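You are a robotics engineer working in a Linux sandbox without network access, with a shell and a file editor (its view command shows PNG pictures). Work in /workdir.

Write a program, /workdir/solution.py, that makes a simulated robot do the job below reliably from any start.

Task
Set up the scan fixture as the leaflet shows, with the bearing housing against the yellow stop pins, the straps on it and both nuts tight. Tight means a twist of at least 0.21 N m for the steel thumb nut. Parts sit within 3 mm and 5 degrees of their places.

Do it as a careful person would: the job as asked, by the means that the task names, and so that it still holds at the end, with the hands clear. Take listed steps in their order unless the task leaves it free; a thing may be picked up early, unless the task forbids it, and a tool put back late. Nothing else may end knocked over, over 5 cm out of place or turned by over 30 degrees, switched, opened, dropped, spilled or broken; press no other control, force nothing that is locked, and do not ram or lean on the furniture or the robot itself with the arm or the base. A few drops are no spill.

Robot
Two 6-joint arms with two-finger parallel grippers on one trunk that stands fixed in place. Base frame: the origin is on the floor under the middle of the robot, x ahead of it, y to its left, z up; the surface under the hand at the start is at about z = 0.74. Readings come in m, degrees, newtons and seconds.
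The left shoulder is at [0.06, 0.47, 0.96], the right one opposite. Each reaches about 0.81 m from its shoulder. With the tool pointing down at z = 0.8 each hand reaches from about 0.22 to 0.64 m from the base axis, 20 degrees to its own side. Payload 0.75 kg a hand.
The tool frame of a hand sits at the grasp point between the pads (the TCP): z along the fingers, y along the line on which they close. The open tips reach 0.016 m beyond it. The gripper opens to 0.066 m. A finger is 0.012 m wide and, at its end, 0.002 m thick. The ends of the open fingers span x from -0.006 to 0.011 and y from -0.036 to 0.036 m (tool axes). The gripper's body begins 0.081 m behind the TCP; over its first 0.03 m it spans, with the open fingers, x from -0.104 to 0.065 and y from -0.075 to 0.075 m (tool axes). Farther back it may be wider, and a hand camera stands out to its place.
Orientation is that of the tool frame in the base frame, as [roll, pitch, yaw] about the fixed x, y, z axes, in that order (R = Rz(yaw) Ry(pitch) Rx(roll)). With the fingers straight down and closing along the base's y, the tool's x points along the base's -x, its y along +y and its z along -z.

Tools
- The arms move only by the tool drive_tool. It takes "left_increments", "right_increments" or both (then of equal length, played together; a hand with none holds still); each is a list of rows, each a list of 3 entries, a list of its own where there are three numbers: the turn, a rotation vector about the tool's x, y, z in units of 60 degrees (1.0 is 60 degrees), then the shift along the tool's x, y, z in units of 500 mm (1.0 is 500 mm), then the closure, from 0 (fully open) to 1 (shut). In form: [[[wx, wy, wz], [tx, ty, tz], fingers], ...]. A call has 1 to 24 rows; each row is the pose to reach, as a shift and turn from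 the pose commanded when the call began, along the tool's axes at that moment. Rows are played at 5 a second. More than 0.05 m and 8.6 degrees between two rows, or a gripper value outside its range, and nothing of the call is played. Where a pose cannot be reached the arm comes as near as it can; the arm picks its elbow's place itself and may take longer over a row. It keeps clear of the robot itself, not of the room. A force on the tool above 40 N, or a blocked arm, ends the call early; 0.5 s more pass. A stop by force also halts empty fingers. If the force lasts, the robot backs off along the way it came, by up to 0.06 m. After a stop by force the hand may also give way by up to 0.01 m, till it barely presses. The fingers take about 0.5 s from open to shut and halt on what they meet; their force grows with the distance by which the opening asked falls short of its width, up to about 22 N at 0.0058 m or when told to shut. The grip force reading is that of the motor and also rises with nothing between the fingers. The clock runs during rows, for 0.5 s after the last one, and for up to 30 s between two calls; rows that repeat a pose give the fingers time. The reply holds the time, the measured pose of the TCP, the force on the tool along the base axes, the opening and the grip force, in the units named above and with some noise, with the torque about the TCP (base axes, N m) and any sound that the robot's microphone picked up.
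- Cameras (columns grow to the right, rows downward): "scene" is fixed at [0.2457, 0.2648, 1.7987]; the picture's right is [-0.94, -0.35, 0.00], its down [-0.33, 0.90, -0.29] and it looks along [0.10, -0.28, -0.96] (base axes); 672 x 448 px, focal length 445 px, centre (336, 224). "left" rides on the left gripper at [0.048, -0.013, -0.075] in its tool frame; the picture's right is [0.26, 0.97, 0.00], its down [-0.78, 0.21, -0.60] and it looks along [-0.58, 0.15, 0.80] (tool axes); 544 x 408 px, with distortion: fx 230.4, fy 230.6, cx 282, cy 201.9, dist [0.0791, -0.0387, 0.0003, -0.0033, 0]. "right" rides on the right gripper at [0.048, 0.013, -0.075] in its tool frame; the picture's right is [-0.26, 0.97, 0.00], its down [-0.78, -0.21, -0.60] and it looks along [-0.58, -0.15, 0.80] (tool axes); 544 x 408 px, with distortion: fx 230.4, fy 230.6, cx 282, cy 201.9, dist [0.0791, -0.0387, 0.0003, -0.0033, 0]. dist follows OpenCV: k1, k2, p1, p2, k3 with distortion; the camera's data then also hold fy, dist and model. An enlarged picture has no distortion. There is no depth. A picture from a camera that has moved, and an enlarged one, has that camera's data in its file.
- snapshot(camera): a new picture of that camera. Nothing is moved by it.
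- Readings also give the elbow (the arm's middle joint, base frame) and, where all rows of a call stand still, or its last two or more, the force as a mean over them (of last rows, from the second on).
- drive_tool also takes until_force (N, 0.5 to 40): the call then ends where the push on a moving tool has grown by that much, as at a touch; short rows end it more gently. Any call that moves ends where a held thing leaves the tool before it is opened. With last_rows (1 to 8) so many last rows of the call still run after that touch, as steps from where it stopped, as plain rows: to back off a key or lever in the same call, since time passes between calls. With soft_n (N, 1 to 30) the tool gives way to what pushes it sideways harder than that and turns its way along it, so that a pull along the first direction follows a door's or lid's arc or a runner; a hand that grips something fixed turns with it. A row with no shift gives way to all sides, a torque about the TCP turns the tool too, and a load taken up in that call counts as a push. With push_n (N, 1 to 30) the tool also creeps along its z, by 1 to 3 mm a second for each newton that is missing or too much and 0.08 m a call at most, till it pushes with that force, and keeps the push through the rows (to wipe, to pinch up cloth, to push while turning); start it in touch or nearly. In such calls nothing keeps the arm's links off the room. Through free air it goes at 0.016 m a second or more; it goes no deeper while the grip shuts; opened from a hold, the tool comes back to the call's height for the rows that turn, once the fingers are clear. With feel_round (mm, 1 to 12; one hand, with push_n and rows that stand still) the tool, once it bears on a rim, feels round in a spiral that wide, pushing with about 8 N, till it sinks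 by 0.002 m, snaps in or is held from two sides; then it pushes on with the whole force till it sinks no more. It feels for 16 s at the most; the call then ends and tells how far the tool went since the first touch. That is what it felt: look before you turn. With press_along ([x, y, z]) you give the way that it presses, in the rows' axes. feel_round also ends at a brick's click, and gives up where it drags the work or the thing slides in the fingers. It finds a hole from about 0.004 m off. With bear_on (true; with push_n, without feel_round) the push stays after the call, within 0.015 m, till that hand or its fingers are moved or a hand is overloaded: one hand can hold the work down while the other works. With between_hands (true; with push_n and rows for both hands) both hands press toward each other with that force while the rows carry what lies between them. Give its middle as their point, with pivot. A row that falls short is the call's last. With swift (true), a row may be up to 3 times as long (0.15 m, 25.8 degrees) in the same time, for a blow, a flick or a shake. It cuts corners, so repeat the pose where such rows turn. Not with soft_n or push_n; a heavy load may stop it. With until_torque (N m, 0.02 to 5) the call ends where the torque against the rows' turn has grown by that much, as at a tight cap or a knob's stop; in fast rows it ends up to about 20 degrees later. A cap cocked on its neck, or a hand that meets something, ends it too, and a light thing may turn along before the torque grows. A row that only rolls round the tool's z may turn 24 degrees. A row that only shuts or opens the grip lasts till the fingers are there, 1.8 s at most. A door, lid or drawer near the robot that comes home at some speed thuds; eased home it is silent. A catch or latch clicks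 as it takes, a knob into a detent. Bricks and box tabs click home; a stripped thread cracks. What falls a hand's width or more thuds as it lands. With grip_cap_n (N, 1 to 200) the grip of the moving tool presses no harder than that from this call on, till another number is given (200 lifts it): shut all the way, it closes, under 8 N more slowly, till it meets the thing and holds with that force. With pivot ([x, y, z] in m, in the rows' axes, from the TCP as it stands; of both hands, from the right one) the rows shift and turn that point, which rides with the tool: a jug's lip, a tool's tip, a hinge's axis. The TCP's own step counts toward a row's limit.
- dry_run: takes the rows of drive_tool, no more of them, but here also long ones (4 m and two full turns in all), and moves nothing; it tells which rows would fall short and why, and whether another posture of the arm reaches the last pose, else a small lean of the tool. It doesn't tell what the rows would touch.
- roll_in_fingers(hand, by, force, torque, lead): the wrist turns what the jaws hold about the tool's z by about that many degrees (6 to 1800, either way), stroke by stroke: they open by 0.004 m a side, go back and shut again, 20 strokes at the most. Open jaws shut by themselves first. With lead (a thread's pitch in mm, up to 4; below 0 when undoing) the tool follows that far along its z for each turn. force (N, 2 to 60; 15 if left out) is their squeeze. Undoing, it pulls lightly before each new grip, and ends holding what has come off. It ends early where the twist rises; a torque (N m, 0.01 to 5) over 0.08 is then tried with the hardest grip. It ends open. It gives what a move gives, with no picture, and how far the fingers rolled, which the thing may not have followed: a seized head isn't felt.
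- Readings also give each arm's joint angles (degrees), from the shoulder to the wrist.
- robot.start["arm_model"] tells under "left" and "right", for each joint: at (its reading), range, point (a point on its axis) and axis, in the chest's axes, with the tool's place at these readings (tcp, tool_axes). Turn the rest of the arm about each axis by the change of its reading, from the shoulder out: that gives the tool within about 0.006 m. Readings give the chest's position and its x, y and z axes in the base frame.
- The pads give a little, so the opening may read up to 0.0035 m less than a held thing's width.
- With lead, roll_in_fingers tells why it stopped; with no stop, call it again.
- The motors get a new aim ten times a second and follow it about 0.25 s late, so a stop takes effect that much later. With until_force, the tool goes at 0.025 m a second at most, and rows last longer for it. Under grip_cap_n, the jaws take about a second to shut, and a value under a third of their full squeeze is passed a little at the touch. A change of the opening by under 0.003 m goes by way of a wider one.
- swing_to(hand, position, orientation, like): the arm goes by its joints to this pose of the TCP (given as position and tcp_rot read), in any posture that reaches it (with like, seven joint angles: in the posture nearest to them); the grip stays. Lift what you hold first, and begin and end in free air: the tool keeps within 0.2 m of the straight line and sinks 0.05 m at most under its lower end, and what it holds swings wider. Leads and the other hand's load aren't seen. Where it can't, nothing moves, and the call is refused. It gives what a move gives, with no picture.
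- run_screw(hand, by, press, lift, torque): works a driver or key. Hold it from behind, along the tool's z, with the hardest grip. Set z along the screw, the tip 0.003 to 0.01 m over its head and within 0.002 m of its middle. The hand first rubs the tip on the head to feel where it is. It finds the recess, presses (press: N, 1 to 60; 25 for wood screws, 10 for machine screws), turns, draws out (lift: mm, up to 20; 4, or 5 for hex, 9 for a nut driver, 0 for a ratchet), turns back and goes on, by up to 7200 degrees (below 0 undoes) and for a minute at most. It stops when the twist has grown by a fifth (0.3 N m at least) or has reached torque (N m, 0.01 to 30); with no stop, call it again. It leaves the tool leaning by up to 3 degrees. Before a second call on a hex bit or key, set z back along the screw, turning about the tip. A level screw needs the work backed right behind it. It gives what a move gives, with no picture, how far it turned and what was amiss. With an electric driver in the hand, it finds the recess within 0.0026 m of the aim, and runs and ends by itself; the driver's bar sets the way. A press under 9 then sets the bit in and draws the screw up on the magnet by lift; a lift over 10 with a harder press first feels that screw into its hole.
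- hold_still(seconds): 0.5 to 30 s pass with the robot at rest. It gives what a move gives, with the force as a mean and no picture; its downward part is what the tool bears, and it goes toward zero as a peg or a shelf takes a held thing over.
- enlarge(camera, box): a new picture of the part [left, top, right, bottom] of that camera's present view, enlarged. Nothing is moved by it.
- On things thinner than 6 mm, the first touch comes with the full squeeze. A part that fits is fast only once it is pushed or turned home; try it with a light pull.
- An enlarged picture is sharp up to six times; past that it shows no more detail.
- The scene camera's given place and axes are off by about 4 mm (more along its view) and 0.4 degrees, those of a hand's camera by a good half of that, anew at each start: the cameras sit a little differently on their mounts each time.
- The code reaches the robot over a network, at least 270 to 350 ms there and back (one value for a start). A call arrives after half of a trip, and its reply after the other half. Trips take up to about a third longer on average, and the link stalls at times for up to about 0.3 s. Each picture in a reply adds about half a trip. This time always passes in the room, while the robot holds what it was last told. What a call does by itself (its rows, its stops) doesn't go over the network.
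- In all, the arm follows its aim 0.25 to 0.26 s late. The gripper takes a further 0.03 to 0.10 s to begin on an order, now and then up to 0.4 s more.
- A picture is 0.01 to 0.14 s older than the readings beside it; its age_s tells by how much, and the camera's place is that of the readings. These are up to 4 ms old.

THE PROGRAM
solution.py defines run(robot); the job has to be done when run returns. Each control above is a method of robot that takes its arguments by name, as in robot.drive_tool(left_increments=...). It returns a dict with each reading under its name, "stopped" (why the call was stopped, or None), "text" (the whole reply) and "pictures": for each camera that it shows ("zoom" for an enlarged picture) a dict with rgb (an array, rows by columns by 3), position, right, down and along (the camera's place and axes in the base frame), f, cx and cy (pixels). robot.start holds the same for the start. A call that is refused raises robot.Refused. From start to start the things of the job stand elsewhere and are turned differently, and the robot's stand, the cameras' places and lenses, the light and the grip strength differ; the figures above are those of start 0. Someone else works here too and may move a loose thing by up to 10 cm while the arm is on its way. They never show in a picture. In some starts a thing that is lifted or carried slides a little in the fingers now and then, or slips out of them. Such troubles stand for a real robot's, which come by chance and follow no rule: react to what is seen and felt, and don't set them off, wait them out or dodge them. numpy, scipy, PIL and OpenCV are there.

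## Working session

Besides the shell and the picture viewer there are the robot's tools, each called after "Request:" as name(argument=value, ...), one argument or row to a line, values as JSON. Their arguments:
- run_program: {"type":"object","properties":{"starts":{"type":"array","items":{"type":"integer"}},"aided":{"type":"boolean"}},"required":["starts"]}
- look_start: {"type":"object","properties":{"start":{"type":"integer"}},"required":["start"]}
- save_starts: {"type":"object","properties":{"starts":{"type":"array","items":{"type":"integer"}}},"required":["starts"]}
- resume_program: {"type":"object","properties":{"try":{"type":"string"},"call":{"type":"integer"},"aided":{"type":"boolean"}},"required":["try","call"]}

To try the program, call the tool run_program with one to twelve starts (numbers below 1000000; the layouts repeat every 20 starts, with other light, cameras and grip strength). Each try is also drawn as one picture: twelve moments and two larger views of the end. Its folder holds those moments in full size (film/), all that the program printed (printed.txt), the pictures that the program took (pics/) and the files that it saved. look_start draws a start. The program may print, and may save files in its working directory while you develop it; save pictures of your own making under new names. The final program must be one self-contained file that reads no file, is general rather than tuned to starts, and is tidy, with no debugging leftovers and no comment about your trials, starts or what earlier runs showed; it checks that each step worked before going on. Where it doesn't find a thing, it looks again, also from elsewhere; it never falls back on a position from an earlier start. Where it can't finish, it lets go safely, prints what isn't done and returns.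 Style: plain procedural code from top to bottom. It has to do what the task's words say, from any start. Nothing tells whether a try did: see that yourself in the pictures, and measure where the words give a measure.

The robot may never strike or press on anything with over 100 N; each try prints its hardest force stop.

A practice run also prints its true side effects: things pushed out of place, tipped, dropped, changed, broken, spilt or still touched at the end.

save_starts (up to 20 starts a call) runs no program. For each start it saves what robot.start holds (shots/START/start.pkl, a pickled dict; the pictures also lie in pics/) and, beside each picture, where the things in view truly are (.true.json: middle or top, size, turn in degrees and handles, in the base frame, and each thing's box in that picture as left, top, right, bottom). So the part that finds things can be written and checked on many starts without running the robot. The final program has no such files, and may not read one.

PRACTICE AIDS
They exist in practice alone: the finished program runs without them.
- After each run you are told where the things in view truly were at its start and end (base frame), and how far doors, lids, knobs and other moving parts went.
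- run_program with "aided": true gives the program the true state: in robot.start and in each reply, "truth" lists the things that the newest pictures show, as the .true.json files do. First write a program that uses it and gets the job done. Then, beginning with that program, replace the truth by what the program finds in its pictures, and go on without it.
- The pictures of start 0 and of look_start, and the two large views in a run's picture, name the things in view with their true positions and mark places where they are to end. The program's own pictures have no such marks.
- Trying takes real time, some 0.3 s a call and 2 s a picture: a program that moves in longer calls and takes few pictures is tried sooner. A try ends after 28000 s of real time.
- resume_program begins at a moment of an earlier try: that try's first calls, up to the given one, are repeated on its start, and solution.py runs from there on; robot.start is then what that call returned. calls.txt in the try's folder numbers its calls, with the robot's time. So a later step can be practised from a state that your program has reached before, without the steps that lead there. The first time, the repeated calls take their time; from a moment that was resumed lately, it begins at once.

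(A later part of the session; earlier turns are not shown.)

```bash
cd /workdir; cat dev/core.py
```

```text
"""Sets up scan fixture 4 (bearing housing) as its leaflet shows.

All places are in the world frame: the base frame, shifted so that the middle of the hole plate lies at PLATE.
Each hand camera is calibrated against the plate, which gives the true pose of the hand from the joint readings.
"""
import functools
import itertools

import cv2
import numpy as np
from scipy.optimize import least_squares
from scipy.spatial.transform import Rotation

# ---------------------------------------------------------------- the robot

SIDE = {'left': 1.0, 'right': -1.0}
OTHER = {'left': 'right', 'right': 'left'}
UPPER_ARM = np.array([0.05955, 0.0, 0.3])
FOREARM = 0.3
HAND = 0.1997
REACH = 0.81
FULL_OPENING = 0.066
UP = np.array([0.0, 0.0, 1.0])
SOFTNESS = np.radians([0.2, 0.145, 0.17, 0.5, 0.78, 3.0])

# Arm errors: joint zeros, base shift, base tilt, camera shift, camera turn, link lengths, give under gravity.
ERROR_PRIOR = np.r_[np.radians([1, 1, 1, 3, 3, 4]), [0.01] * 3, [0.002] * 2, [0.004] * 3, [0.004] * 3,
                    [0.002] * 2, np.radians([0.03, 0.1, 0.3, 0.3])]

S = {}


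class Trouble(Exception):
    """A step did not work."""


class Dropped(Trouble):
    """The part has left the fingers."""


class Stuck(Trouble):
    """The part cannot be seated as it is held."""


def rot(vector):
    return cv2.Rodrigues(np.asarray(vector, float))[0]


def rotvec(matrix):
    return Rotation.from_matrix(matrix).as_rotvec()


def about_y(angle):
    c, s = np.cos(angle), np.sin(angle)
    return np.array([[c, 0, s], [0, 1, 0], [-s, 0, c]])


def about_z(angle):
    c, s = np.cos(angle), np.sin(angle)
    return np.array([[c, -s, 0], [s, c, 0], [0, 0, 1]])


def unit(vector):
    return vector / (np.linalg.norm(vector, axis=-1, keepdims=True) + 1e-12)


def wrap(angle, period=2 * np.pi):
    return (angle + period / 2) % period - period / 2


def shoulder(hand):
    return np.array([0.06, 0.47 * SIDE[hand], 0.96])


def bearing(hand, point):
    return np.arctan2(point[1] - shoulder(hand)[1], point[0] - shoulder(hand)[0])


def tool_axes(heading, lean):
    """Fingers down, then leaning towards the heading; the jaws close level and across it."""
    return about_z(heading) @ about_y(np.pi - lean)


def chain(hand, q, longer=(0.0, 0.0)):
    """Tool place, tool axes, and a point on and the direction of each joint axis."""
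    m = -SIDE[hand]
    r1 = about_z(m * q[0])
    r2 = r1 @ about_y(q[1])
    r3 = r2 @ about_y(q[2])
    r5 = r3 @ about_z(m * q[3]) @ about_y(q[4])
    r6 = r5 @ about_z(m * q[5])
    top = shoulder(hand)
    elbow = top + r2 @ UPPER_ARM + r2[:, 2] * longer[0]
    wrist = elbow + r3[:, 2] * (FOREARM + longer[1])
    points = np.array([top, top, elbow, wrist, wrist, wrist])
    axes = np.array([m * UP, r2[:, 1], r3[:, 1], m * r3[:, 2], r5[:, 1], m * r6[:, 2]])
    return wrist + r6[:, 2] * HAND, r6, points, axes


def nominal_joints(hand, place, axes, longer=(0.0, 0.0)):
    m = -SIDE[hand]
    w = place - axes[:, 2] * HAND - shoulder(hand)
    heading = np.arctan2(w[1], w[0])
    upper, lower = np.linalg.norm(UPPER_ARM + UP * longer[0]), FOREARM + longer[1]
    crank = np.arctan2(UPPER_ARM[0], UPPER_ARM[2] + longer[0])
    bend = np.arccos(np.clip((w @ w - upper ** 2 - lower ** 2) / (2 * upper * lower), -1, 0.999))
    lift = np.arctan2(np.hypot(w[0], w[1]), w[2]) - np.arctan2(lower * np.sin(bend), upper + lower * np.cos(bend))
    wrist = (about_z(heading) @ about_y(lift + bend)).T @ axes
    return np.array([m * heading, lift - crank, bend + crank, m * np.arctan2(wrist[1, 2], wrist[0, 2]),
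                     np.arccos(np.clip(wrist[2, 2], -1, 1)), m * np.arctan2(wrist[2, 1], -wrist[2, 0])])


def gravity_torques(hand, q):
    place, axes, points, joint_axes = chain(hand, q)
    masses = np.array([0.8, 0.85, 0.85, S[hand]['load']])
    centres = np.array([(points[0] + points[2]) / 2, (points[2] + points[3]) / 2,
                        points[3] + axes @ [-0.015, 0, 0.085], place + axes[:, 2] * 0.008])
    carried = masses * (np.array([1, 2, 5, 5]) >= np.arange(6)[:, None])
    moment = carried @ centres - carried.sum(1)[:, None] * points
    return 9.81 * (moment[:, 0] * joint_axes[:, 1] - moment[:, 1] * joint_axes[:, 0])


def camera_pose(hand, q, errors=None, torques=None):
    """True pose of the hand camera at these joint readings."""
    e = S[hand]['errors'] if errors is None else errors
    torques = gravity_torques(hand, q) if torques is None else torques
    place, axes = chain(hand, q + e[:6] + np.r_[0, e[19:23], 0] * torques, e[17:19])[:2]
    tilt = rot([e[9], e[10], 0])
    mount = S[hand]['seen_mount']
    place = place + axes @ (mount[0] + e[11:14]) - shoulder(hand)
    return shoulder(hand) + e[6:9] + tilt @ place, tilt @ axes @ rot(e[14:17]) @ mount[1]


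def tool_pose(hand, q=None):
    """True pose of the tool at these joint readings, or as it stands."""
    place, axes = camera_pose(hand, S[hand]['q'] if q is None else q)
    seen = S[hand]['seen_mount']
    axes = axes @ seen[1].T
    return place - axes @ seen[0], axes


def joints_for(hand, place, axes):
    """The joint readings at which the tool truly has this pose."""
    e, offset = S[hand]['errors'], S[hand]['seen_mount'][0]
    tilt = rot([e[9], e[10], 0])
    place = shoulder(hand) + (place + axes @ offset - shoulder(hand) - e[6:9]) @ tilt
    axes = tilt.T @ axes @ rot(-e[14:17])
    q = nominal_joints(hand, place - axes @ (offset + e[11:14]), axes, e[17:19]) - e[:6]
    return q - np.r_[0, e[19:23], 0] * gravity_torques(hand, q)


def strain(q):
    """How near the arm is to the end of its reach: 0 is at ease, 1 the most that it can work at."""
    return max((np.degrees(q[1]) - 58) / 11.5, (42 - np.degrees(q[2])) / 18, 0)


def in_range(q):
    """The joint angles, with the elbow bent as much more as the shoulder's limit and the arm's length need."""
    more = max(2 * (q[1] - np.radians(69.5)), np.radians(22) - q[2], 0)
    return q + more * np.array([0, -0.5, 1, 0, -0.5 * np.cos(q[3]), 0])


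def take_readings(reply):
    """Joint angles, sharpened with the finer reading of the tool's pose."""
    S['reply'] = reply
    for hand in SIDE:
        q = np.radians(np.delete(reply[hand + '_joint angles'], 2))
        place, axes, points, joint_axes = chain(hand, q)
        read_axes = Rotation.from_euler('xyz', reply[hand + '_tcp_rot'], degrees=True).as_matrix()
        weight = np.repeat([10.0, 1.0], 3)
        jacobian = np.hstack([np.cross(joint_axes, place - points), joint_axes]).T * weight[:, None]
        miss = np.r_[reply[hand + '_position'] - place, rotvec(read_axes @ axes.T)] * weight
        S[hand]['q'] = q + np.linalg.solve(jacobian.T @ jacobian + np.eye(6), jacobian.T @ miss)
        S[hand]['opening'] = reply[hand + '_opening']


# ---------------------------------------------------------------- moving

def droop(hand, q):
    """How far each joint hangs from its aim, and how much more it trails because of friction."""
    g = gravity_torques(hand, q)
    hang = np.radians([0, 0.1, -0.09, 0, -0.1, 0]) + SOFTNESS * g
    drag = np.radians([0.27, 0, 0, 0.08, 0.02, 0.25] + np.array([0, 0.098, 0.1, 0.3, 0.3, 0]) * np.abs(g))
    return hang + S[hand]['bias'], drag


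def in_steps(hand, last, aim):
    """Joint aims from one to the next, so close together that each step fits a row."""
    (place, axes), (new_place, new_axes) = chain(hand, last)[:2], chain(hand, aim)[:2]
    most_turn = np.radians(20 if np.array_equal(aim[:5], last[:5]) else 8)
    size = max(np.linalg.norm(new_place - place) / 0.045, np.linalg.norm(rotvec(new_axes @ axes.T)) / most_turn,
               np.abs(aim - last).max() / np.radians(30))
    if size <= 1:
        return [aim]
    return [q for pair in itertools.pairwise(np.linspace(last, aim, int(size) + 2)) for q in in_steps(hand, *pair)]


def send(hand, aims, closure=None, **options):
    """Plays joint aims as rows, in as many calls as they need. Returns why it was stopped, if it was."""
    arm = S[hand]
    if closure is not None:
        arm['closure'] = float(np.clip(closure, 0, 1))
    joints = [arm['aim']]
    for aim in aims:
        joints += in_steps(hand, joints[-1], in_range(aim))
    poses = [chain(hand, q)[:2] for q in joints]
    for first in range(0, len(poses) - 1, 24):
        place, axes = poses[first]
        rows = [np.round([np.degrees(rotvec(axes.T @ r)) / 60, axes.T @ (p - place) / 0.5], 7).tolist() + [arm['closure']]
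                for p, r in poses[first + 1:first + 25]]
        reply = S['robot'].drive_tool(**{hand + '_increments': rows}, **options)
        take_readings(reply)
        arm['aim'] = joints[first + len(rows)]
        trace_call(hand)
        if reply['stopped']:
            trace('stopped', hand, reply['stopped'])
            arm['aim'], arm['synced'] = arm['q'] - droop(hand, arm['q'])[0], False
        if arm['held'] and (arm['opening'] < 0.006 or 'left the tool' in (reply['stopped'] or '')):
            raise Dropped('the %s slipped out of the fingers' % arm['held']['kind'])
        if reply['stopped']:
            return reply['stopped']
    return None


def follow(hand, path, closure=None, rest=1, learn=0.0, force=None, **options):
    """Leads the joints along a path of readings, aiming past their droop and friction.

    It ends with the friction slack, or pressing with the given force."""
    aims, last, push = [], S[hand]['q'], np.zeros(6)
    for q in path:
        hang, drag = droop(hand, q)
        push = np.clip(push + (q - last) / np.radians(0.12), -1, 1)
        aims.append(q - hang + push * drag)
        last = q
    if force is None:
        aims += [aims[-1]] * rest + [q - hang + 0.4 * push * drag]
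    else:
        place, _, points, axes = chain(hand, q)
        aims += [aims[-1] + SOFTNESS * (np.cross(axes, place - points) @ force) * share for share in (0.3, 0.6, 1, 1)]
    stopped = send(hand, aims, closure, **options)
    if learn and not stopped:
        S[hand]['bias'] = np.clip(S[hand]['bias'] + learn * np.clip(S[hand]['q'] - q, -0.01, 0.01), -0.012, 0.012)
        S[hand]['synced'] &= (np.abs(S[hand]['bias']) < 0.012).sum() > 3
    return stopped


def heading_of(axes):
    return np.arctan2(-axes[0, 1], axes[1, 1])


def upright(place, yaw=0.0):
    return np.array(place, float), about_z(yaw)


def yaw_of(pose):
    return np.arctan2(pose[1][1, 0], pose[1][0, 0])


def stands(pose):
    return bool(pose[1][2, 2] > 0.97)


def raised(pose, height):
    return pose[0] + UP * height, pose[1]


def with_bent_wrist(hand, place, axes):
    """Joint readings for a pose, with the fingers turned down as far as it takes to keep the wrist from straightening."""
    for tilt in np.arange(0, 0.6, 0.02):
        q = joints_for(hand, place, rot(about_z(bearing(hand, place))[:, 1] * tilt) @ axes)
        if q[4] > 0.28 and abs(q[3]) < 2.6:
            break
    return q


def line(hand, start, end, step=0.03):
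    """Joint readings along the straight way between two true poses."""
    headings = [bearing(hand, place) + wrap(heading_of(axes) - bearing(hand, place)) for place, axes in (start, end)]
    first, last = about_z(-headings[0]) @ start[1], about_z(-headings[1]) @ end[1]
    tilt, swing = rotvec(first.T @ last), headings[1] - headings[0]
    count = int(max(np.linalg.norm(end[0] - start[0]) / step, np.linalg.norm([*tilt, swing]) / np.radians(7))) + 1
    poses = [(start[0] + (end[0] - start[0]) * share, about_z(headings[0] + swing * share) @ first @ rot(tilt * share))
             for share in np.arange(1, count + 1) / count]
    return [with_bent_wrist(hand, *pose) for pose in poses]


def way(hand, *legs):
    """Joint readings along straight legs from where the tool is; each leg is a pose and a step length."""
    path, last = [], tool_pose(hand)
    for pose, step in legs:
        path += line(hand, last, pose, step)
        last = pose
    return path


def move(hand, pose, step=0.02, **options):
    return follow(hand, way(hand, (pose, step)), **options)


def synchronise(hand):
    """Makes the arm's aim known again; the hand must be in free air."""
    arm = S[hand]
    if arm['synced']:
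        return
    arm['bias'] = arm['bias'] / 2
    aim = in_range(arm['q'] - droop(hand, arm['q'])[0])
    place, axes = chain(hand, aim)[:2]
    try:
        take_readings(S['robot'].swing_to(hand=hand, position=place.tolist(),
                                          orientation=Rotation.from_matrix(axes).as_euler('xyz', degrees=True).tolist()))
    except S['robot'].Refused as refusal:
        trace('swing refused', refusal)
        return
    arm['aim'], arm['synced'] = aim, True


def set_opening(hand, width, **options):
    send(hand, [S[hand]['aim']] * 2, 1 - width / FULL_OPENING, **options)


def begin(robot):
    S.clear()
    S.update(robot=robot, things=[], blocks=[], rack_holes=[], doubted=np.zeros(3), lost_at=PLATE, lost=False,
             failed_grips=[], headroom=0.0, draws=np.random.default_rng(0))
    for hand in SIDE:
        S[hand] = dict(errors=np.zeros(len(ERROR_PRIOR)), bias=np.zeros(6), closure=0.0, synced=False, views=[],
                       load=0.0, held=None, home=False)
    take_readings(robot.start)
    for hand, arm in ((hand, S[hand]) for hand in SIDE):
        place, axes = chain(hand, arm['q'])[:2]
        camera = given_pose(robot.start['pictures'][hand])
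        arm['mount'] = arm['seen_mount'] = (axes.T @ (camera[0] - place), axes.T @ camera[1])
        arm['aim'] = arm['q'] - droop(hand, arm['q'])[0]
        arm['lens'] = {key: value for key, value in robot.start['pictures'][hand].items() if key != 'rgb'}
```

```bash
cd /workdir; cat dev/shapes.py dev/find.py
```

```text
# ---------------------------------------------------------------- the shapes of the parts

def shape(outer, bore=(), marks=(), box=None, lines=()):
    """A turned body from (radius, height) pairs in mm, over the face on which it sits, with a block (two corners)."""
    outer, bore, marks = (np.reshape(pairs, (-1, 2)) / 1000 for pairs in (outer, bore, marks))
    return dict(outer=outer, bore=bore, marks=marks, box=None if box is None else np.array(box) / 1000,
                lines=np.array(lines) / 1000, radius=outer[:, 0].max(), foot=outer[0, 1], top=outer[-1, 1])


def ribs_and_holes():
    """The edges of the housing's four ribs and corner holes."""
    rim = circle(16) * 4.35 + [82.1, 0, 5.3]
    lines = [*zip(rim, np.roll(rim, 1, 0))] + [((23, y, 20.4), (66, y, 7.3)) for y in (-2, 2)]
    return np.vstack([lines @ about_z(angle).T for angle in np.radians([45, 135, 225, 315])])


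SHAPES = {
    'post': shape([(3, -11), (4, -10), (4, 0), (8, 0), (8, 22.7), (12, 22.7), (12, 36.8), (11, 37.9)],
                  marks=[(4, 37.9), (9, 37.9)]),
    'pin': shape([(3, -11), (4, -10), (4, 0), (7.6, 0), (7.6, 49.7), (5.7, 51.7)]),
    'standoff': shape([(3, -11), (4, -10), (4, 0), (8.95, 0), (8.95, 25.7)], [(4.25, 14), (4.25, 24.8), (5.3, 25.7)]),
    'sleeve': shape([(10.95, 0), (10.95, 43.8)], [(4.5, 0), (4.5, 43), (5.6, 43.8)]),
    'strap': shape([(12, 0), (12, 9.5)], [(4.55, 0), (4.55, 8.7), (5.6, 9.5)], box=[(8, -8.8, 0), (49.7, 8.8, 8.5)]),
    'housing': shape([(23, 5.3), (23, 39.5), (21.5, 41)], [(16, 0), (16, 41)], box=[(-72, -72, 0), (72, 72, 5.3)],
                     lines=ribs_and_holes()),
    'nut': shape([(8, 0), (8, 6.5), (13.4, 6.5), (13.4, 17.2)], [(4.7, 0), (4.7, 17.2)]),
    'button': shape([(3, -9), (4, -8), (4, 0), (8, 0), (8, 8.7), (5, 11.8)]),
    'stud': shape([(4, 0), (4, 68), (3, 69)]),
}
SHAPES['boss'] = dict(SHAPES['housing'], box=None, lines=[])

# A finger in mm, as (x from, x to, thickness, z) in the tool frame, and the blocks of the gripper's body.
FINGER = np.array([(-1.5, 8.5, 2.5, 16), (-6.5, 21, 13, -25), (-11, 31, 26, -52), (-8, 28, 40, -62), (-8, 28, 42, -81)])
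FINGERTIP = np.array([(-3.6, 0, 1), (-1.1, 0, 16), (8.5, 0, 16), (8.5, 2.8, 16), (12.4, 6.6, 1)])
BODY = np.array([[(-30, -75, -111), (35, 75, -81)], [(35, -28, -111), (65, 28, -78)], [(-104, -30, -160), (-30, 30, -90)]])


def block(low, high, step):
    """Points that fill a block."""
    spans = [np.linspace(a, b, int(np.ceil(abs(b - a) / step)) + 1) for a, b in zip(low, high)]
    return np.stack(np.meshgrid(*spans), -1).reshape(-1, 3)


def finger_points(opening, margin=0.0):
    """Points of the finger on the tool's +y side, slice by slice from its tip."""
    slices = []
    for z in np.r_[16:-25:-4, -25:-82:-7]:
        low, high, thick = (np.interp(-z, -FINGER[:, 3], FINGER[:, k]) for k in range(3))
        slices.append(block((low - margin, -margin, z + margin), (high + margin, thick + margin, z + margin), 6 - z / 10))
    return [points / 1000 + [0, opening / 2, 0] for points in slices]


def inside(form, points, skin=0.0002):
    """Which points, given in the shape's own frame, lie within it."""
    radius, height = np.hypot(points[..., 0], points[..., 1]), points[..., 2]
    within = radius < np.interp(height, *form['outer'].T[::-1], left=0, right=0) - skin
    if form['box'] is not None:
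        within |= ((points > form['box'][0] + skin) & (points < form['box'][1] - skin)).all(-1)
    if len(form['bore']):
        within &= radius > np.interp(height, *form['bore'].T[::-1], left=0) + skin
    return within


def outline(form, eye):
    """Points on the edges and contours of a shape for an eye in its own frame, and the edges' directions there."""
    points, ways = [], []

    def stroke(start, end):
        count = int(np.clip(np.linalg.norm(end - start) / 0.0015, 1, 64))
        points.append(start + (end - start) * ((np.arange(count) + 0.5) / count)[:, None])
        ways.append(np.tile(unit(end - start), (count, 1)))

    for radius, height in np.vstack([form['outer'], form['bore'][1:], form['marks']]):
        around = circle(int(np.clip(radius * 4000, 12, 60)))
        points.append(around * radius + UP * height)
        ways.append(np.cross(UP, around))
    for (low_radius, low), (high_radius, high) in zip(form['outer'], form['outer'][1:]):
        reach = low_radius + (high_radius - low_radius) * (eye[2] - low) / max(high - low, 1e-6)
        if high - low > 0.002 and abs(reach) < np.hypot(*eye[:2]):
            for sign in (-1, 1):
                out = about_z(np.arctan2(eye[1], eye[0]) + sign * np.arccos(reach / np.hypot(*eye[:2])))[:, 0]
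                stroke(out * low_radius + UP * low, out * high_radius + UP * high)
    if form['box'] is not None:
        for corner in np.ndindex(2, 2, 2):
            for step in np.eye(3, dtype=int)[np.array(corner) == 0]:
                stroke(form['box'][corner, range(3)], form['box'][corner + step, range(3)])
    for start, end in form['lines']:
        stroke(start, end)
    return np.vstack(points), np.vstack(ways)


@functools.cache
def body_points(kind):
    return outline(SHAPES[kind], UP)[0]


def body_of(part):
    return part['pose'][0] + body_points(part['kind']) @ part['pose'][1].T


def floor_under(kind, pose):
    """The height of what a part in this pose rests on."""
    return pose[0][2] + (0 if stands(pose) else (body_points(kind) @ pose[1][2]).min())


def sight_lines(points, eye):
    return points[:, None] + unit(eye - points)[:, None] * np.r_[0.0006, 0.001:0.09:0.0012][:, None]


def behind_fingers(picture, points, gap):
    """Which points of a held part the fingers hide."""
    offset, axes = S[picture['camera']]['seen_mount']
    local = offset + (points - picture['pose'][0]) @ picture['pose'][1] @ axes.T
    x, y, z = np.moveaxis(sight_lines(local, offset) * 1000, -1, 0)
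    low, high, thick = (np.interp(-z, -FINGER[:, 3], FINGER[:, k]) for k in range(3))
    outward = np.abs(y) - gap * 500
    return ((-60 < z) & (z < 17.5) & (low - 1 < x) & (x < high + 1) & (-0.7 < outward) & (outward < thick + 1)).any(1)


def blocked(points, eye, things):
    """Which points are hidden from the eye by these things."""
    rays = sight_lines(points, eye)
    hidden = np.zeros(len(points), bool)
    for thing in things:
        form, (place, axes) = SHAPES[thing['kind']], thing['pose']
        size = form['top'] + (form['radius'] if form['box'] is None else 0.1)
        near = np.linalg.norm(np.cross(place - points, unit(eye - points)), axis=1) < size
        hidden[near] |= inside(form, (rays[near] - place) @ axes).any(1)
    return hidden


def mask_fingers(picture):
    mask = np.zeros(picture['rgb'].shape[:2], np.uint8)
    slices = finger_points(picture['opening'], 1.2)
    for side in (-1, 1):
        for pair in zip(slices, slices[1:]):
            pixels = project(picture, np.vstack(pair) * [1, side, 1], S[picture['camera']]['seen_mount'])
            cv2.fillConvexPoly(mask, cv2.convexHull(np.clip(pixels, -9000, 9000).astype(np.int32)), 1)
    return mask > 0


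def find_fingers(picture):
    """Where the camera truly sits on the hand, from the outline of the dark fingertips, and how well that fits."""
    mount = S[picture['camera']]['mount']
    corners = FINGERTIP / 1000 + [0, picture['opening'] / 2, 0]
    starts, ways = corners[[0, 1, 3]], np.diff(corners, axis=0)[[0, 1, 3]]
    points = (starts + ways * np.linspace(0.08, 0.92, 12)[:, None, None]).reshape(-1, 3)
    points, ways = np.vstack([points, points * [1, -1, 1]]), np.vstack([ways] * 12 + [ways * [-1, 1, -1]] * 12)
    normals = unit(project(picture, points + ways * 0.01, mount) - project(picture, points, mount))[:, ::-1] * [1, -1]
    light = np.log(picture['image'].max(2) + 10)
    draws, shift = np.random.default_rng(0), np.zeros(3)
    for spread, width in ((0.01, 6), (0.003, 3), (0.0015, 1.5), (0.0007, 1), (0.0003, 1)):
        shifts = shift + draws.uniform(-spread, spread, (2000, 3))
        pixels = project(picture, points + shifts[:, None], mount)
        step = np.nan_to_num(sample(light, pixels + normals * width) - sample(light, pixels - normals * width))
        merit = (step / (np.abs(step) + 0.5)).mean(1)
        shift = shifts[merit.argmax()]
    return merit.max(), (mount[0] - shift, mount[1])


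# ---------------------------------------------------------------- finding parts

EDGE_CONTRAST = 0.35


def seen_edges(picture, part, floor, others):
    """The part's edge points that the picture can show, their normals in it, and their number with nothing in the way."""
    place, axes = part['pose']
    eye = picture['pose'][0]
    points, ways = outline(SHAPES[part['kind']], (eye - place) @ axes)
    points, ways = place + points @ axes.T, ways @ axes.T
    facing = (points[:, 2] > floor - 0.0003) & ~blocked(points, eye, [part])
    if picture['camera'] in SIDE and S[picture['camera']]['held']:
        facing &= ~behind_fingers(picture, points, 2 * SHAPES[part['kind']]['radius'])
    keep = facing & ~blocked(points, eye, others)
    along = project(picture, points[keep] + ways[keep] * 1e-4) - project(picture, points[keep])
    return points[keep], unit(along)[:, ::-1] * [1, -1], facing.sum()


def edge_steps(picture, pixels, normals, width):
    """How much the colour changes across each of these places."""
    change = sample(picture['edges'], pixels + normals * width) - sample(picture['edges'], pixels - normals * width)
    return np.linalg.norm(change, axis=-1)


def nearest_edges(picture, pixels, normals, reach):
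    """How far along its normal each place is from an edge of the picture, whether it has one and whether it is seen."""
    steps = np.linspace(-reach, reach, 17)
    slope = edge_steps(picture, pixels[:, None] + normals[:, None] * steps[:, None], normals[:, None], 1.0)
    seen, slope = np.isfinite(slope).all(1), np.nan_to_num(slope)
    peaks = (slope[:, 1:-1] >= np.maximum(slope[:, :-2], slope[:, 2:])) * slope[:, 1:-1]
    best = (peaks * np.exp(-(steps[1:-1] / reach) ** 2)).argmax(1)
    before, at, after = (slope[np.arange(len(best)), best + k] for k in range(3))
    offset = steps[best + 1] + reach / 8 * np.clip(0.5 * (before - after) / (before - 2 * at + after - 1e-9), -1, 1)
    return offset, seen & (peaks.max(1) > EDGE_CONTRAST), seen


def locate(pictures, part, spread, floor, frame=np.eye(3), pivot=None, instead=None):
    """Fits the part to the pictures, within a spread of shifts and turns along the frame's axes.

    Returns the part with its new pose and the share of its edges that were found ('match')."""
    spread, (place, axes) = np.array(spread, float), part['pose']
    pivot = place if pivot is None else pivot
    others = [thing for thing in S['things'] if thing is not part and thing is not instead]
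    draws = np.random.default_rng(0)

    def moved(changes, points):
        turns = Rotation.from_rotvec(changes[:, 3:] @ frame.T).as_matrix()
        return pivot + (changes[:, :3] @ frame.T)[:, None] + (points - pivot) @ turns.transpose(0, 2, 1)

    def changed(change):
        return dict(part, pose=(moved(change[None], place[None])[0, 0], rot(frame @ change[3:]) @ axes))

    def views(change, changes):
        """For each picture: its pixels per metre, the edges' pixels under the changes, their normals and number."""
        found = changed(change)
        for picture in pictures:
            points, normals, count = seen_edges(picture, found, floor, others)
            if len(points) >= 20:
                points = place + (points - found['pose'][0]) @ rot(frame @ change[3:])
                scale = picture['f'] / np.linalg.norm(place - picture['pose'][0])
                yield picture, scale, project(picture, moved(changes, points)), normals, count

    change = np.zeros(6)
    for share, width in ((1, 0.0013), (0.35, 0.0008), (0.12, 0.0005)):
        changes = change + draws.uniform(-1, 1, (800, 6)) * spread * share
        steps = [edge_steps(picture, pixels, normals, max(width * scale, 1.0))
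                 for picture, scale, pixels, normals, _ in views(change, changes)]
        if not steps:
            return dict(part, match=0.0)
        steps = np.hstack(steps)
        merit = np.nan_to_num(steps / (steps + 1.5), nan=0.2).mean(1) - 0.01 * ((changes / spread) ** 2).sum(1)
        change = changes[merit.argmax()]
    for reach in (0.001, 0.0007, 0.0005, 0.0005):
        rows, expected = [], 0
        for picture, scale, pixels, normals, count in views(change, np.vstack([change, change + np.diag(spread) * 1e-3])):
            offset, good, seen = nearest_edges(picture, pixels[0], normals, max(reach * scale, 2.0))
            slopes = ((pixels[1:] - pixels[0]) * normals).sum(2).T * 1e3
            rows.append(np.c_[offset, slopes][good] / max(0.0002 * scale, 0.5))
            expected += max(seen.sum(), 0.6 * count)
        if not rows:
            return dict(part, match=0.0)
        offset, slopes, step = np.vstack(rows)[:, 0], np.vstack(rows)[:, 1:], np.zeros(6)
        for _ in range(4):
            weight = 1 / (1 + (offset - slopes @ step) ** 2) / 9
            step = np.linalg.solve(slopes.T @ (slopes * weight[:, None]) + 4 * np.eye(6),
                                   slopes.T @ (offset * weight) - 4 * change / spread)
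        change = change + step * spread
    return dict(changed(change), match=(np.abs(offset - slopes @ step) < 1.5).sum() / expected)


def colours(picture, part, inner, outer):
    """The colours of a ring on the part's top face."""
    place, axes = part['pose']
    ring = circle(16) * np.linspace(inner, outer, 3)[:, None, None] + UP * SHAPES[part['kind']]['top']
    values = sample(picture['image'], project(picture, place + ring.reshape(-1, 3) @ axes.T))
    return np.median(np.nan_to_num(values), 0) + 3


def green_bar(picture, pose):
    """How much of a strap's bar in this pose the picture shows as green."""
    face = block((0.015, -0.007, 0.0085), (0.047, 0.007, 0.0085), 0.004)
    red, green, _ = sample(picture['image'], project(picture, pose[0] + face @ pose[1].T), 0).T
    return np.mean(green > 1.2 * red + 3)


def has_hue(kind, colour):
    red, green, blue = colour
    hues = {'standoff': red > 1.4 * green, 'pin': blue < 0.6 * green and green > 0.65 * red, 'strap': green > 1.2 * red}
    return hues.get(kind, colour.min() > 0.65 * colour.max())


def looks_right(picture, part):
    """Whether the top of a standing part has the colours of its kind."""
    kind = part['kind']
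    inner, outer = {'post': (0.0052, 0.008), 'pin': (0, 0.006), 'button': (0, 0.004), 'standoff': (0.006, 0.008),
                    'housing': (0.018, 0.02)}.get(kind, (0.0065, 0.01))
    face, middle = colours(picture, part, inner, outer), colours(picture, part, 0, 0.0025)
    if kind == 'post':
        return middle.mean() > 1.3 * face.mean()
    marks = {'standoff': middle.max() < 0.8 * face[0], 'pin': True, 'strap': green_bar(picture, part['pose']) > 0.6,
             'sleeve': middle.mean() < face.mean() < 0.55 * picture['bright']}
    return has_hue(kind, face) and marks.get(kind, face.mean() > 0.3 * picture['bright'])


def round_tops(picture, kind, floor, middle):
    """Places near the middle where the picture shows circles like those on top of such a part."""
    form = SHAPES[kind]
    radii = [form['radius'], *form['marks'][:, 0], *form['bore'][:1, 0]] + [0.005] * (kind == 'button')
    step = 0.0008
    grid = level_grid(np.r_[middle[:2], floor + form['top']], (0.22, 0.22), step)
    top = sample(picture['edges'], project(picture, grid))
    along, across = (np.nan_to_num(cv2.Sobel(top, -1, dx, 1 - dx, scale=0.25)) for dx in (0, 1))
    power = (along ** 2 + across ** 2).sum(2)
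    twice = ((along ** 2 - across ** 2).sum(2) / (power + 0.7), (2 * along * across).sum(2) / (power + 0.7))
    half = int(form['radius'] / step) + 3
    x, y = np.mgrid[-half:half + 1, -half:half + 1]
    band = sum(np.exp(-(np.hypot(x, y) - radius / step) ** 2) / radius for radius in radii)
    score = sum(cv2.filter2D(field, -1, band / band.sum() * wave(2 * np.arctan2(y, x)))
                for field, wave in zip(twice, (np.cos, np.sin)))
    peaks = np.argwhere((score > 0.22) & (score >= cv2.dilate(score, np.ones((13, 13)))))
    return [np.r_[grid[i, j, :2], floor] for i, j in sorted(peaks, key=lambda p: -score[tuple(p)])[:25]]


def best_turn(pictures, kind, pose):
    """The pose of a strap or the housing, turned about its own axis to where it fits the pictures best."""
    def merit(picture, turned):
        points, normals, _ = seen_edges(picture, dict(kind=kind, pose=turned), pose[0][2] - 0.02, [])
        steps = edge_steps(picture, project(picture, points), normals, 2.5)
        colour = green_bar(picture, turned) if kind == 'strap' else 0
        return np.nan_to_num(steps / (steps + 1.5), nan=0.2).mean() + colour

    angles = np.radians(np.arange(0, 90, 2) if kind == 'housing' else np.arange(0, 360, 5))
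    return max(((pose[0], pose[1] @ about_z(angle)) for angle in angles),
               key=lambda turned: sum(merit(picture, turned) for picture in pictures))


def confirm(picture, part, reach, instead=None):
    """The part, fitted within reach of its supposed place at the same height, if the picture shows it there."""
    kind, pose = part['kind'], part['pose']
    turn = 1e-6 if SHAPES[kind]['box'] is None and stands(pose) else 0.12
    found = locate([picture], part, [reach, reach, 0.0005, 1e-6, 1e-6, turn], floor_under(kind, pose), instead=instead)
    return found if found['match'] > 0.5 and (not stands(pose) or looks_right(picture, found)) else None


def loose(kind):
    return [thing for thing in S['things'] if thing['kind'] == kind and thing['state'] == 'loose']


def forget(part):
    S['things'] = [thing for thing in S['things'] if thing is not part]


def missing(kind):
    return STOCK[kind] - sum(thing['kind'] == kind for thing in S['things'])


def out_of_bounds(places):
    """Whether places lie on the leaflet, whose drawings look like parts, or beyond the arms' reach."""
    return places[..., 0] > np.where(np.abs(places[..., 1]) < 0.28, 0.736, 0.8)


def take_stock(picture, kind, middle):
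    """Notes the parts of this kind that stand in a rack or on the table in the picture."""
    floor = RACK if SHAPES[kind]['foot'] < 0 else TABLE
    for place in round_tops(picture, kind, floor, middle):
        part = dict(kind=kind, pose=(place, np.eye(3)), state='loose', seen=S['reply']['t'])
        known = [thing for thing in S['things'] if np.linalg.norm((thing['pose'][0] - place)[:2]) < 0.015]
        same = next((thing for thing in known if thing['kind'] == kind and thing['state'] == 'loose'), None)
        if (known and not same) or out_of_bounds(place) or block_gaps(place[None] + UP * 0.002).min() < 0.001:
            continue
        if kind != 'strap' and not looks_right(picture, part):
            continue
        if kind == 'strap' and np.subtract(*colours(picture, part, 0.0065, 0.01)[:2]) > 0:
            continue
        if SHAPES[kind]['box'] is not None:
            part['pose'] = best_turn([picture], kind, part['pose'])
        found = confirm(picture, part, 0.002, same)
        if found and same:
            same.update(found)
        elif found and (missing(kind) > 0 or found['match'] > 0.6):
            trace('found', kind, found['pose'][0] * 1000, round(found['match'], 2))
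            S['things'].append(found)
            if missing(kind) < 0:
                forget(min(loose(kind), key=lambda thing: (thing['seen'], thing['match'])))
```

```bash
cd /workdir; cat dev/plan.py dev/fallen.py
```

```text
# ---------------------------------------------------------------- the leaflet's steps

STOCK = {'post': 4, 'pin': 3, 'standoff': 3, 'sleeve': 2, 'strap': 2, 'housing': 1, 'nut': 2, 'button': 3}
STUDS = [PLATE + [-0.04, 0.1, 0], PLATE + [-0.04, -0.1, 0]]
PIN_CELLS = ((2, 1), (1, 2), (2, -1))
NUT_TRAVEL = 0.0075


def hole(row, column):
    return HOLES[GRID.index((row, column))]


def seats():
    """The leaflet's steps in their order, as a kind of part and the pose in which it is to sit."""
    red = [hole(1, 0), hole(-1, -1), hole(-1, 1)]
    steps = [('standoff', upright(place)) for place in red]
    steps += [('button', upright(place + UP * SHAPES['standoff']['top'])) for place in red]
    steps += [('pin', upright(hole(*cell))) for cell in PIN_CELLS]
    steps += [('sleeve', upright(stud)) for stud in STUDS]
    steps += [('housing', upright(PLATE + [0.001, 0.001, SHAPES['standoff']['top'] + SHAPES['button']['top']]))]
    steps += [('strap', upright(stud + UP * SHAPES['sleeve']['top'], -np.sign(stud[1]) * np.pi / 2)) for stud in STUDS]
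    steps += [('nut', upright(stud + UP * (SHAPES['sleeve']['top'] + SHAPES['strap']['top'] + NUT_TRAVEL))) for stud in STUDS]
    return steps + [('post', upright(hole(*cell))) for cell in ((2, 3), (-2, 3), (2, -3), (-2, -3))]


def note_fixed_things():
    S['things'] += [dict(kind='stud', pose=upright(stud), state='fixed') for stud in STUDS]
    S['blocks'].append((PLATE - UP * 0.01, np.eye(3), np.array([0.105, 0.145, 0.01])))


def note_rack(kinds):
    places = np.array([part['pose'][0] for kind in kinds for part in loose(kind)])
    middle, size, angle = cv2.minAreaRect(places[:, :2].astype(np.float32))
    S['blocks'].append((np.r_[middle, RACK - 0.015], about_z(np.radians(angle)), np.r_[np.add(size, 0.054) / 2, 0.015]))
    S['rack_holes'] += list(places)


# ---------------------------------------------------------------- planning grips

# Where a part is gripped: the height on the part, and the place on the pads (tool x and z) that its axis crosses.
GRIPS = {'post': (0.030, 0.002, 0.008), 'pin': (0.032, 0.002, 0.005), 'standoff': (0.015, 0.002, 0.007),
         'sleeve': (0.030, 0.002, 0.005), 'strap': (0.005, 0.003, 0.012), 'housing': (0.0335, 0.002, 0.007),
         'nut': (0.012, 0.0, 0.006), 'button': (0.005, 0.003, 0.012)}
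BODY_POINTS = np.vstack([block(low, high, 12) for low, high in BODY]) / 1000
FAN = np.radians(sorted(range(-170, 181, 10), key=abs))
TABLE_SPOTS = ((0.38, 0), (0.34, -0.03), (0.39, -0.06), (0.34, -0.1), (0.33, 0.03), (0.38, 0.07))
WANTED_ROOM = 0.012
REGRIP_COST = 2.0
CLEAR_HEIGHT = 0.85
TIPPING = np.radians(68)


def box_gap(points, low, high):
    beyond = np.maximum(low - points, points - high)
    return np.linalg.norm(np.maximum(beyond, 0), axis=-1) + np.minimum(beyond.max(-1), 0)


def block_gaps(points):
    """Distances of points from the plate and the racks."""
    return np.array([box_gap((points - place) @ axes, -half, half) for place, axes, half in S['blocks']])


def thing_gaps(points, thing):
    form, (place, axes) = SHAPES[thing['kind']], thing['pose']
    local = (points - place) @ axes
    flat = np.stack([np.hypot(local[:, 0], local[:, 1]), local[:, 2]], 1)
    gaps = box_gap(flat, np.array([-1, 0]), np.array([form['radius'], form['top']]))
    return gaps if form['box'] is None else np.minimum(gaps, box_gap(local, *form['box']))


def room_round(points, part, floor):
    """How far points over this floor are from all things but the part, and from the sides of the plate and the racks."""
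    gaps = [thing_gaps(points, thing).min() for thing in S['things'] if thing is not part]
    return min(gaps + [block_gaps(points).min() if floor < PLATE[2] - 0.003 else np.inf])


def opening_for(kind):
    return min(2 * SHAPES[kind]['radius'] + (0.03 if kind == 'housing' else 0.016), FULL_OPENING)


@functools.cache
def gripper_points(opening):
    finger = np.vstack(finger_points(opening))
    return np.vstack([finger, finger * [1, -1, 1], BODY_POINTS])


def grip_pose(kind, pose, axes):
    """The tool pose with these axes that grips a part, with the fingertips clear of what it rests on."""
    height, x, z = GRIPS[kind] if stands(pose) else (max(GRIPS[kind][0], 0.007 * (kind == 'button')), 0.003, 0.012)
    place = pose[0] + pose[1][:, 2] * height - axes @ [x, 0, z]
    tips = place[2] + max(axes[2, 0], 0) * -0.002 + min(axes[2, 0], 0) * 0.009 + axes[2, 2] * 0.016
    return raised((place, axes), max(floor_under(kind, pose) + 0.001 + abs(axes[2, 1]) * opening_for(kind) / 2 - tips, 0))


def on_stud(place):
    return any(np.linalg.norm((place - stud)[:2]) < 0.006 for stud in STUDS)


def rise_for(kind, pose):
    """How far a part must be lifted to come off its stud or out of its hole."""
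    if not stands(pose):
        return 0.0
    return PLATE[2] + SHAPES['stud']['top'] - pose[0][2] if on_stud(pose[0]) else -SHAPES[kind]['foot']


def grip_cost(hand, part, pose, axes, bound):
    """What speaks against gripping the part in this pose with these axes; infinite if it can't be done within the bound."""
    kind, place = part['kind'], pose[0]
    lean, off = np.arccos(np.clip(-axes[2, 2], -1, 1)), wrap(heading_of(axes) - bearing(hand, place))
    cost = 1.5 * lean ** 2 + 0.1 * off ** 2 + min(lean * off, 1.3, key=abs) ** 2
    if cost > bound or lean > 1.35 or abs(axes[2, 1]) > 0.5 or abs(off) > 2.65:
        return np.inf
    tool = grip_pose(kind, pose, axes)
    if np.linalg.norm(tool[0] - axes[:, 2] * HAND - shoulder(hand)) > REACH - HAND + 0.005:
        return np.inf
    q = joints_for(hand, *tool)
    effort = max(strain(q), strain(joints_for(hand, *raised(tool, rise_for(kind, pose) + 0.01))))
    cost += 2.2 * effort ** 3
    if cost > bound or effort > 1 or q[2] > 2.6 or not 0.4 < q[4] < 2.0 or abs(q[3]) > 2.2 or abs(q[5]) > 2.8:
        return np.inf
    points = tool[0] + gripper_points(opening_for(kind)) @ axes.T
    cost += 100 * (points[:, 0] - 0.725 - 0.2 * (points[:, 2] - TABLE))[np.abs(points[:, 1]) < 0.35].max(initial=0)
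    cost += 100 * (0.215 - points[:, 0]).max(initial=0)
    cost += 2 * sum(np.abs(tool[0] - failed[0]).max() < 0.008 and np.abs(axes - failed[1]).max() < 0.25
                    for failed in S['failed_grips'])
    on_table = floor_under(kind, pose) < PLATE[2] - 0.003
    room = points[-len(BODY_POINTS):, 2].min() - (TABLE + 0.004 if on_table else RACK)
    points = points[points[:, 2] < CLEAR_HEIGHT]
    for thing in S['things']:
        if thing is not part and 0.008 < np.linalg.norm((thing['pose'][0] - place)[:2]) < 0.22:
            beside = thing['kind'] == 'housing' and place[2] > thing['pose'][0][2] + 0.003
            room = thing_gaps(points + UP * WANTED_ROOM * beside, thing).min(initial=room)
    if on_table:
        room = block_gaps(points).min(initial=room)
    return cost + 3 * max(1 - room / WANTED_ROOM, 0) ** 2 if room > 0.001 else np.inf


def cheapest_grip(hand, part, pose, grip, bound=np.inf):
    """The cost and the tool axes for a grip given in the part's frame; a round part may be turned about its own axis."""
    choices, best = [pose[1]], (np.inf, None)
    if SHAPES[part['kind']]['box'] is None:
        axis = pose[1][:, 2]
        lying = abs(axis[2]) < 0.9
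        across = unit(np.cross(UP, axis) if lying else np.cross(axis, about_z(bearing(hand, pose[0]))[:, 0]))
        frame = np.stack([np.cross(across, axis), across, axis], 1)
        choices = [frame @ about_z(angle) for angle in ((0, np.pi) if lying else FAN)]
    for axes in choices:
        cost = grip_cost(hand, part, pose, axes @ grip, min(bound, best[0]))
        if cost < best[0]:
            best = cost, axes @ grip
    return best


def grips_for(hand, kind, start, final):
    """Tool axes in the part's own frame, each with what speaks against it."""
    leans = np.arange(0, 58, 3) if stands(start) else np.arange(-180, 180, 4)
    turns = [(0, 0)]
    if kind == 'housing':
        turns = [(0, bearing(hand, start[0]) - yaw_of(start) + angle) for angle in FAN[:19]]
    if kind == 'strap':
        askew = np.radians([0] + [10, -10, 20, -20] * stands(start) + [30, -30, 40, -40] * (stands(start) and not final))
        turns = [(4 * angle ** 2, flip + angle) for angle in askew for flip in (0, np.pi)]
    return [(cost, tool_axes(turn, lean)) for lean in np.radians(leans) for cost, turn in turns]


def best_leg(starts, goals, bound=np.inf):
    """The best single carry of a part from one of its starts to one of the goals, each given with its further cost.

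    Returns the whole cost, the part, the hand, the tool axes for taking and for putting, and the goal."""
    best = (np.inf,)
    for (part, start), hand, final in itertools.product(starts, SIDE, (True, False)):
        ends = [(onward, end) for onward, end in sorted(goals, key=lambda goal: goal[0]) if (onward == 0) == final
                and max(np.linalg.norm(pose[0] - shoulder(hand)) for pose in (start, end)) < REACH]
        for cost, grip in grips_for(hand, part['kind'], start, final) if ends else []:
            taking, take_axes = cheapest_grip(hand, part, start, grip, bound - cost - ends[0][0])
            for onward, end in ends:
                if cost + taking + onward >= bound:
                    break
                putting, put_axes = cheapest_grip(hand, part, end, grip, bound - cost - taking - onward)
                if cost + taking + onward + putting < bound:
                    bound = cost + taking + onward + putting
                    best = bound, part, hand, take_axes, put_axes, end
    return best


def resting_places(part, tilt=0.0):
    """Free poses in which a part can rest between two grips, upright or tilted so far about its own y."""
    kind, form = part['kind'], SHAPES[part['kind']]
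    places = [np.array([x, y, TABLE]) for x, y in TABLE_SPOTS]
    if form['foot'] < 0 and not tilt:
        places = list(HOLES[(HOLES[:, 0] < 0.5) & ((HOLE_MARKS == 'plain') | (kind == 'post'))]) + S['rack_holes']
    for place, yaw in itertools.product(places, np.radians(np.arange(0, 360, 45) if kind == 'strap' or tilt else [0])):
        pose = place, about_z(yaw) @ about_y(tilt)
        pose = raised(pose, place[2] - floor_under(kind, pose))
        room = room_round(body_of(dict(part, pose=pose)), part, place[2])
        if room > (0.025 if tilt == TIPPING else 0.008) and (tilt or np.linalg.norm(pose[0] - part['pose'][0]) > 0.01):
            yield pose


def plan_route(parts, seat):
    """The next carry on the best way of one of these parts to the seat.

    A part may rest on the way to change hands or grips; one that has fallen over may also be laid down anew.
    A strap that lies face down is stood on its end, leaning so that it falls face up when it is let go."""
    starts = [(part, part['pose']) for part in parts if best_leg([(part, part['pose'])], [(1, part['pose'])])[1:]]
    part, goals = parts[0], [(0, seat)]
    best = best_leg(starts, goals)
    for tilt in {'housing': (), 'strap': (0, TIPPING, np.pi)}.get(part['kind'], (0, np.pi / 2)):
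        if best[0] < REGRIP_COST or (tilt and np.isfinite(best[0])) or not starts:
            break
        goals += [(REGRIP_COST + (tilt != TIPPING and best_leg([(part, rest)], goals, best[0] - REGRIP_COST)[0]), rest)
                  for rest in resting_places(part, tilt)]
        best = best_leg(starts, goals)
    return best[1:]


def plan_nudge(part):
    """For a part that cannot be gripped as it lies: a hand, its pose with the shut tips at the part, and their stroke.

    The stroke goes into the open, across a part that can roll, and so that a strap on its edge falls face up."""
    body, axis = body_of(part), part['pose'][1][:, 2]
    floor, top = body[:, 2].min(), body[body[:, 2] > body[:, 2].max() - 0.0015].mean(0)
    inward = unit(np.array([0.42, 0.2 * np.sign(top[1]), top[2]]) - top)

    def merit(way):
        across = abs(way @ axis) - 0.4 * way @ axis if part['kind'] == 'strap' else 0.5 * np.linalg.norm(np.cross(way, axis))
        room = min(room_round(body + 0.02 * way, part, floor), 0.015)
        return room + 0.008 * way @ inward + 0.02 * across + S['draws'].uniform(0, 0.004)

    def cost(choice):
        hand, (place, axes), behind = choice
        room = min(room_round(place + shift + gripper_points(0) @ axes.T, part, floor) for shift in (0, stroke))
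        return 3 * strain(joints_for(hand, place, axes)) ** 4 + axes[2, 2] - 200 * min(room, 0.005) - 40 * behind

    stroke = max(circle(16), key=merit) * 0.035
    choices = [(hand, (top - unit(stroke) * behind - axes @ [0.003, 0, 0.016] - UP * 0.005, axes), behind)
               for hand, turn, lean in itertools.product(SIDE, FAN[:13] * 1.5, np.radians(np.arange(0, 50, 8)))
               for axes in [tool_axes(bearing(hand, top) + turn, lean)] for behind in (0, 0.011)]
    return *min(choices, key=cost)[:2], stroke


# ---------------------------------------------------------------- finding a part that has fallen

def floor_at(points):
    """The height of the table, the plate, a rack or the housing's flange under each point."""
    flanges = [(place, axes, SHAPES['housing']['box'][1]) for thing in S['things'] if thing['kind'] == 'housing'
               for place, axes in [thing['pose']]]
    heights = np.full(points.shape[:-1], TABLE)
    for place, axes, half in S['blocks'] + flanges:
        over = (np.abs((points - place)[..., :2] @ axes[:2, :2]) < half[:2]).all(-1)
        heights[over] = np.maximum(heights[over], place[2] + half[2])
    return heights


def ways_to_lie(kind):
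    """Axes in which such a part may come to rest, each with the depth to which it may sink into a hole."""
    if kind == 'boss':
        tilts = [np.zeros(3), *circle(6) * 0.25]
        return [(rot(tilt), -height) for tilt in tilts for height in np.arange(0.005, 0.065, 0.008)]
    yaws = np.radians(np.arange(0, 360, 15))
    if kind == 'strap':
        return [(rot(UP * yaw) @ rot(tilt), 0) for yaw in yaws for tilt in ((0, 0, 0), (0, 0.4, 0), (0, -0.4, 0), (1.57, 0, 0))]
    ways = [(about_z(yaw) @ about_y(tilt), 0) for yaw in yaws for tilt in np.radians([30, 62, 88, 118])]
    return ways + [(np.eye(3), 0), (np.eye(3), -SHAPES[kind]['foot']), (about_y(np.pi), 0)]


def hide_known(picture):
    """Takes the edges of the things whose places are known out of the picture."""
    known = np.zeros(picture['rgb'].shape[:2], np.uint8)
    for thing in S['things']:
        if thing['kind'] != 'housing':
            body = body_of(thing)
            pixels = project(picture, body[body[:, 2] > floor_under(thing['kind'], thing['pose']) - 0.001])
            cv2.fillConvexPoly(known, cv2.convexHull(np.clip(pixels, -9000, 9000).astype(np.int32)), 1)
    return dict(picture, edges=np.where(cv2.dilate(known, np.ones((7, 7)))[..., None], np.nan, picture['edges']))


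def likely_poses(pictures, kind, middle, half, step):
    """For each way to lie, how well the part's outline falls on edges round the middle, where best, and in which pose."""
    places = level_grid(middle, (half, half), step).reshape(-1, 3)
    guesses = []
    for axes, depth in ways_to_lie(kind):
        body = body_points(kind) @ axes.T
        support = body[np.argsort(body[:, 2], kind='stable')[:len(body) // 2:len(body) // 30]]
        origins = places - body.mean(0)
        origins[:, 2] = (floor_at(origins[:, None] + support) - support[:, 2]).max(1) - depth
        model, merit = np.median(origins, 0), np.where(out_of_bounds(places), -1.0, 0.0)
        for picture in pictures:
            points, normals, _ = seen_edges(picture, dict(kind=kind, pose=(model, axes)), model[2] + support[0, 2] + depth, [])
            few, scale = slice(None, None, len(points) // 50 + 1), picture['f'] / np.linalg.norm(model - picture['pose'][0])
            steps = edge_steps(picture, project(picture, origins[:, None] + points[few] - model), normals[few], 0.6 * step * scale)
            merit += np.nan_to_num(steps / (steps + 1.5), nan=0.2).mean(1)
        for _ in range(3):
            best = merit.argmax()
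            guesses.append((merit[best], places[best], (origins[best], axes)))
            merit[np.linalg.norm(places - places[best], axis=1) < 0.02] = -1
    return sorted(guesses, key=lambda guess: -guess[0])


def misfit(part):
    """How far the part in its pose would float over, or sink into, what is under it; a peg may be in a hole."""
    body = body_of(part)
    heights = body[:, 2] - floor_at(body)
    return max(heights.min(), -np.percentile(heights[body_points(part['kind'])[:, 2] >= 0], 10))


def body_colour(pictures, part):
    form, (place, axes) = SHAPES[part['kind']], part['pose']
    points = circle(8) * 0.65 * form['radius'] + UP * form['top'] * np.linspace(0.2, 1, 5)[:, None, None]
    values = [sample(picture['image'], project(picture, place + points.reshape(-1, 3) @ axes.T), 0) for picture in pictures]
    return np.median(np.vstack(values), 0) + 3


def step_shown(pictures, pose):
    """How clearly a strap in this pose shows the step from boss to bar that only its upper face has; 0 if unseen."""
    arc = circle(60)[np.r_[-6:7]] * np.linspace(0.0095, 0.0145, 21)[:, None, None] + UP * SHAPES['strap']['top']
    steps = []
    for picture in pictures:
        light = np.log(np.median(sample(picture['edges'], project(picture, pose[0] + arc @ pose[1].T))[..., 1], 1) ** 2 + 6)
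        if unit(picture['pose'][0] - pose[0]) @ pose[1][:, 2] > 0.35 and np.isfinite(light).all():
            steps.append(np.abs(light[2:] - light[:-2] - np.median(light[2:] - light[:-2])).max() - 0.02)
    return max(steps, default=0)


def best_fits(pictures, kind, middle, half):
    """Fits of a part of this kind in any pose, at the most likely spots round the middle."""
    spots, fits = [], []
    for _, spot, _ in likely_poses(pictures, kind, middle, half, 0.003):
        if len(spots) < 4 and all(np.linalg.norm(spot - other) > 0.012 for other in spots):
            spots.append(spot)
    for spot in spots:
        for _, _, pose in likely_poses(pictures, kind, spot, 0.01, 0.0012)[:6]:
            part = dict(kind=kind, pose=pose, state='loose', seen=S['reply']['t'], fallen=True)
            for share in (1, 0.4):
                floor, pivot = floor_at(body_of(part)).min(), body_of(part).mean(0)
                part = locate(pictures, part, np.repeat([0.003, 0.3], 3) * share, floor, pivot=pivot)
            fits.append(part)
    return sorted(fits, key=lambda fit: -fit['match'])


def find_housing(pictures, middle, half):
    """The best fit of the housing round the middle, at any height and tilt; it is found by its boss."""
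    fits = []
    for boss in best_fits(pictures, 'boss', middle, half):
        if len(fits) < 5 and all(np.linalg.norm(boss['pose'][0] - fit['pose'][0]) > 0.004 for fit in fits):
            part = dict(boss, kind='housing', pose=best_turn(pictures, 'housing', boss['pose']))
            for share in (1, 0.4):
                part = locate(pictures, part, np.repeat([0.003, 0.08], 3) * share, TABLE, pivot=body_of(boss).mean(0))
            fits.append(part)
    return max(fits, key=lambda fit: fit['match'])


def find_fallen(pictures, kind, middle, half):
    """The best fit of a part of this kind in any pose round the middle."""
    if kind == 'housing':
        return find_housing(pictures, middle, half)
    pictures = [hide_known(picture) for picture in pictures]
    fits = best_fits(pictures, kind, middle, half)
    for fit in fits:
        fit['match'] -= 50 * max(misfit(fit) - 0.002, 0) + out_of_bounds(body_of(fit).mean(0))
        fit['match'] -= 0.25 * (not has_hue(kind, body_colour(pictures, fit)))
    part = max(fits, key=lambda fit: fit['match'])
    if kind == 'strap':
        place, axes = part['pose']
        over = place + axes[:, 2] * SHAPES[kind]['top'], axes * [1, -1, -1]
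        part['pose'] = max(part['pose'], over, key=lambda pose: step_shown(pictures, pose))
    return part
```

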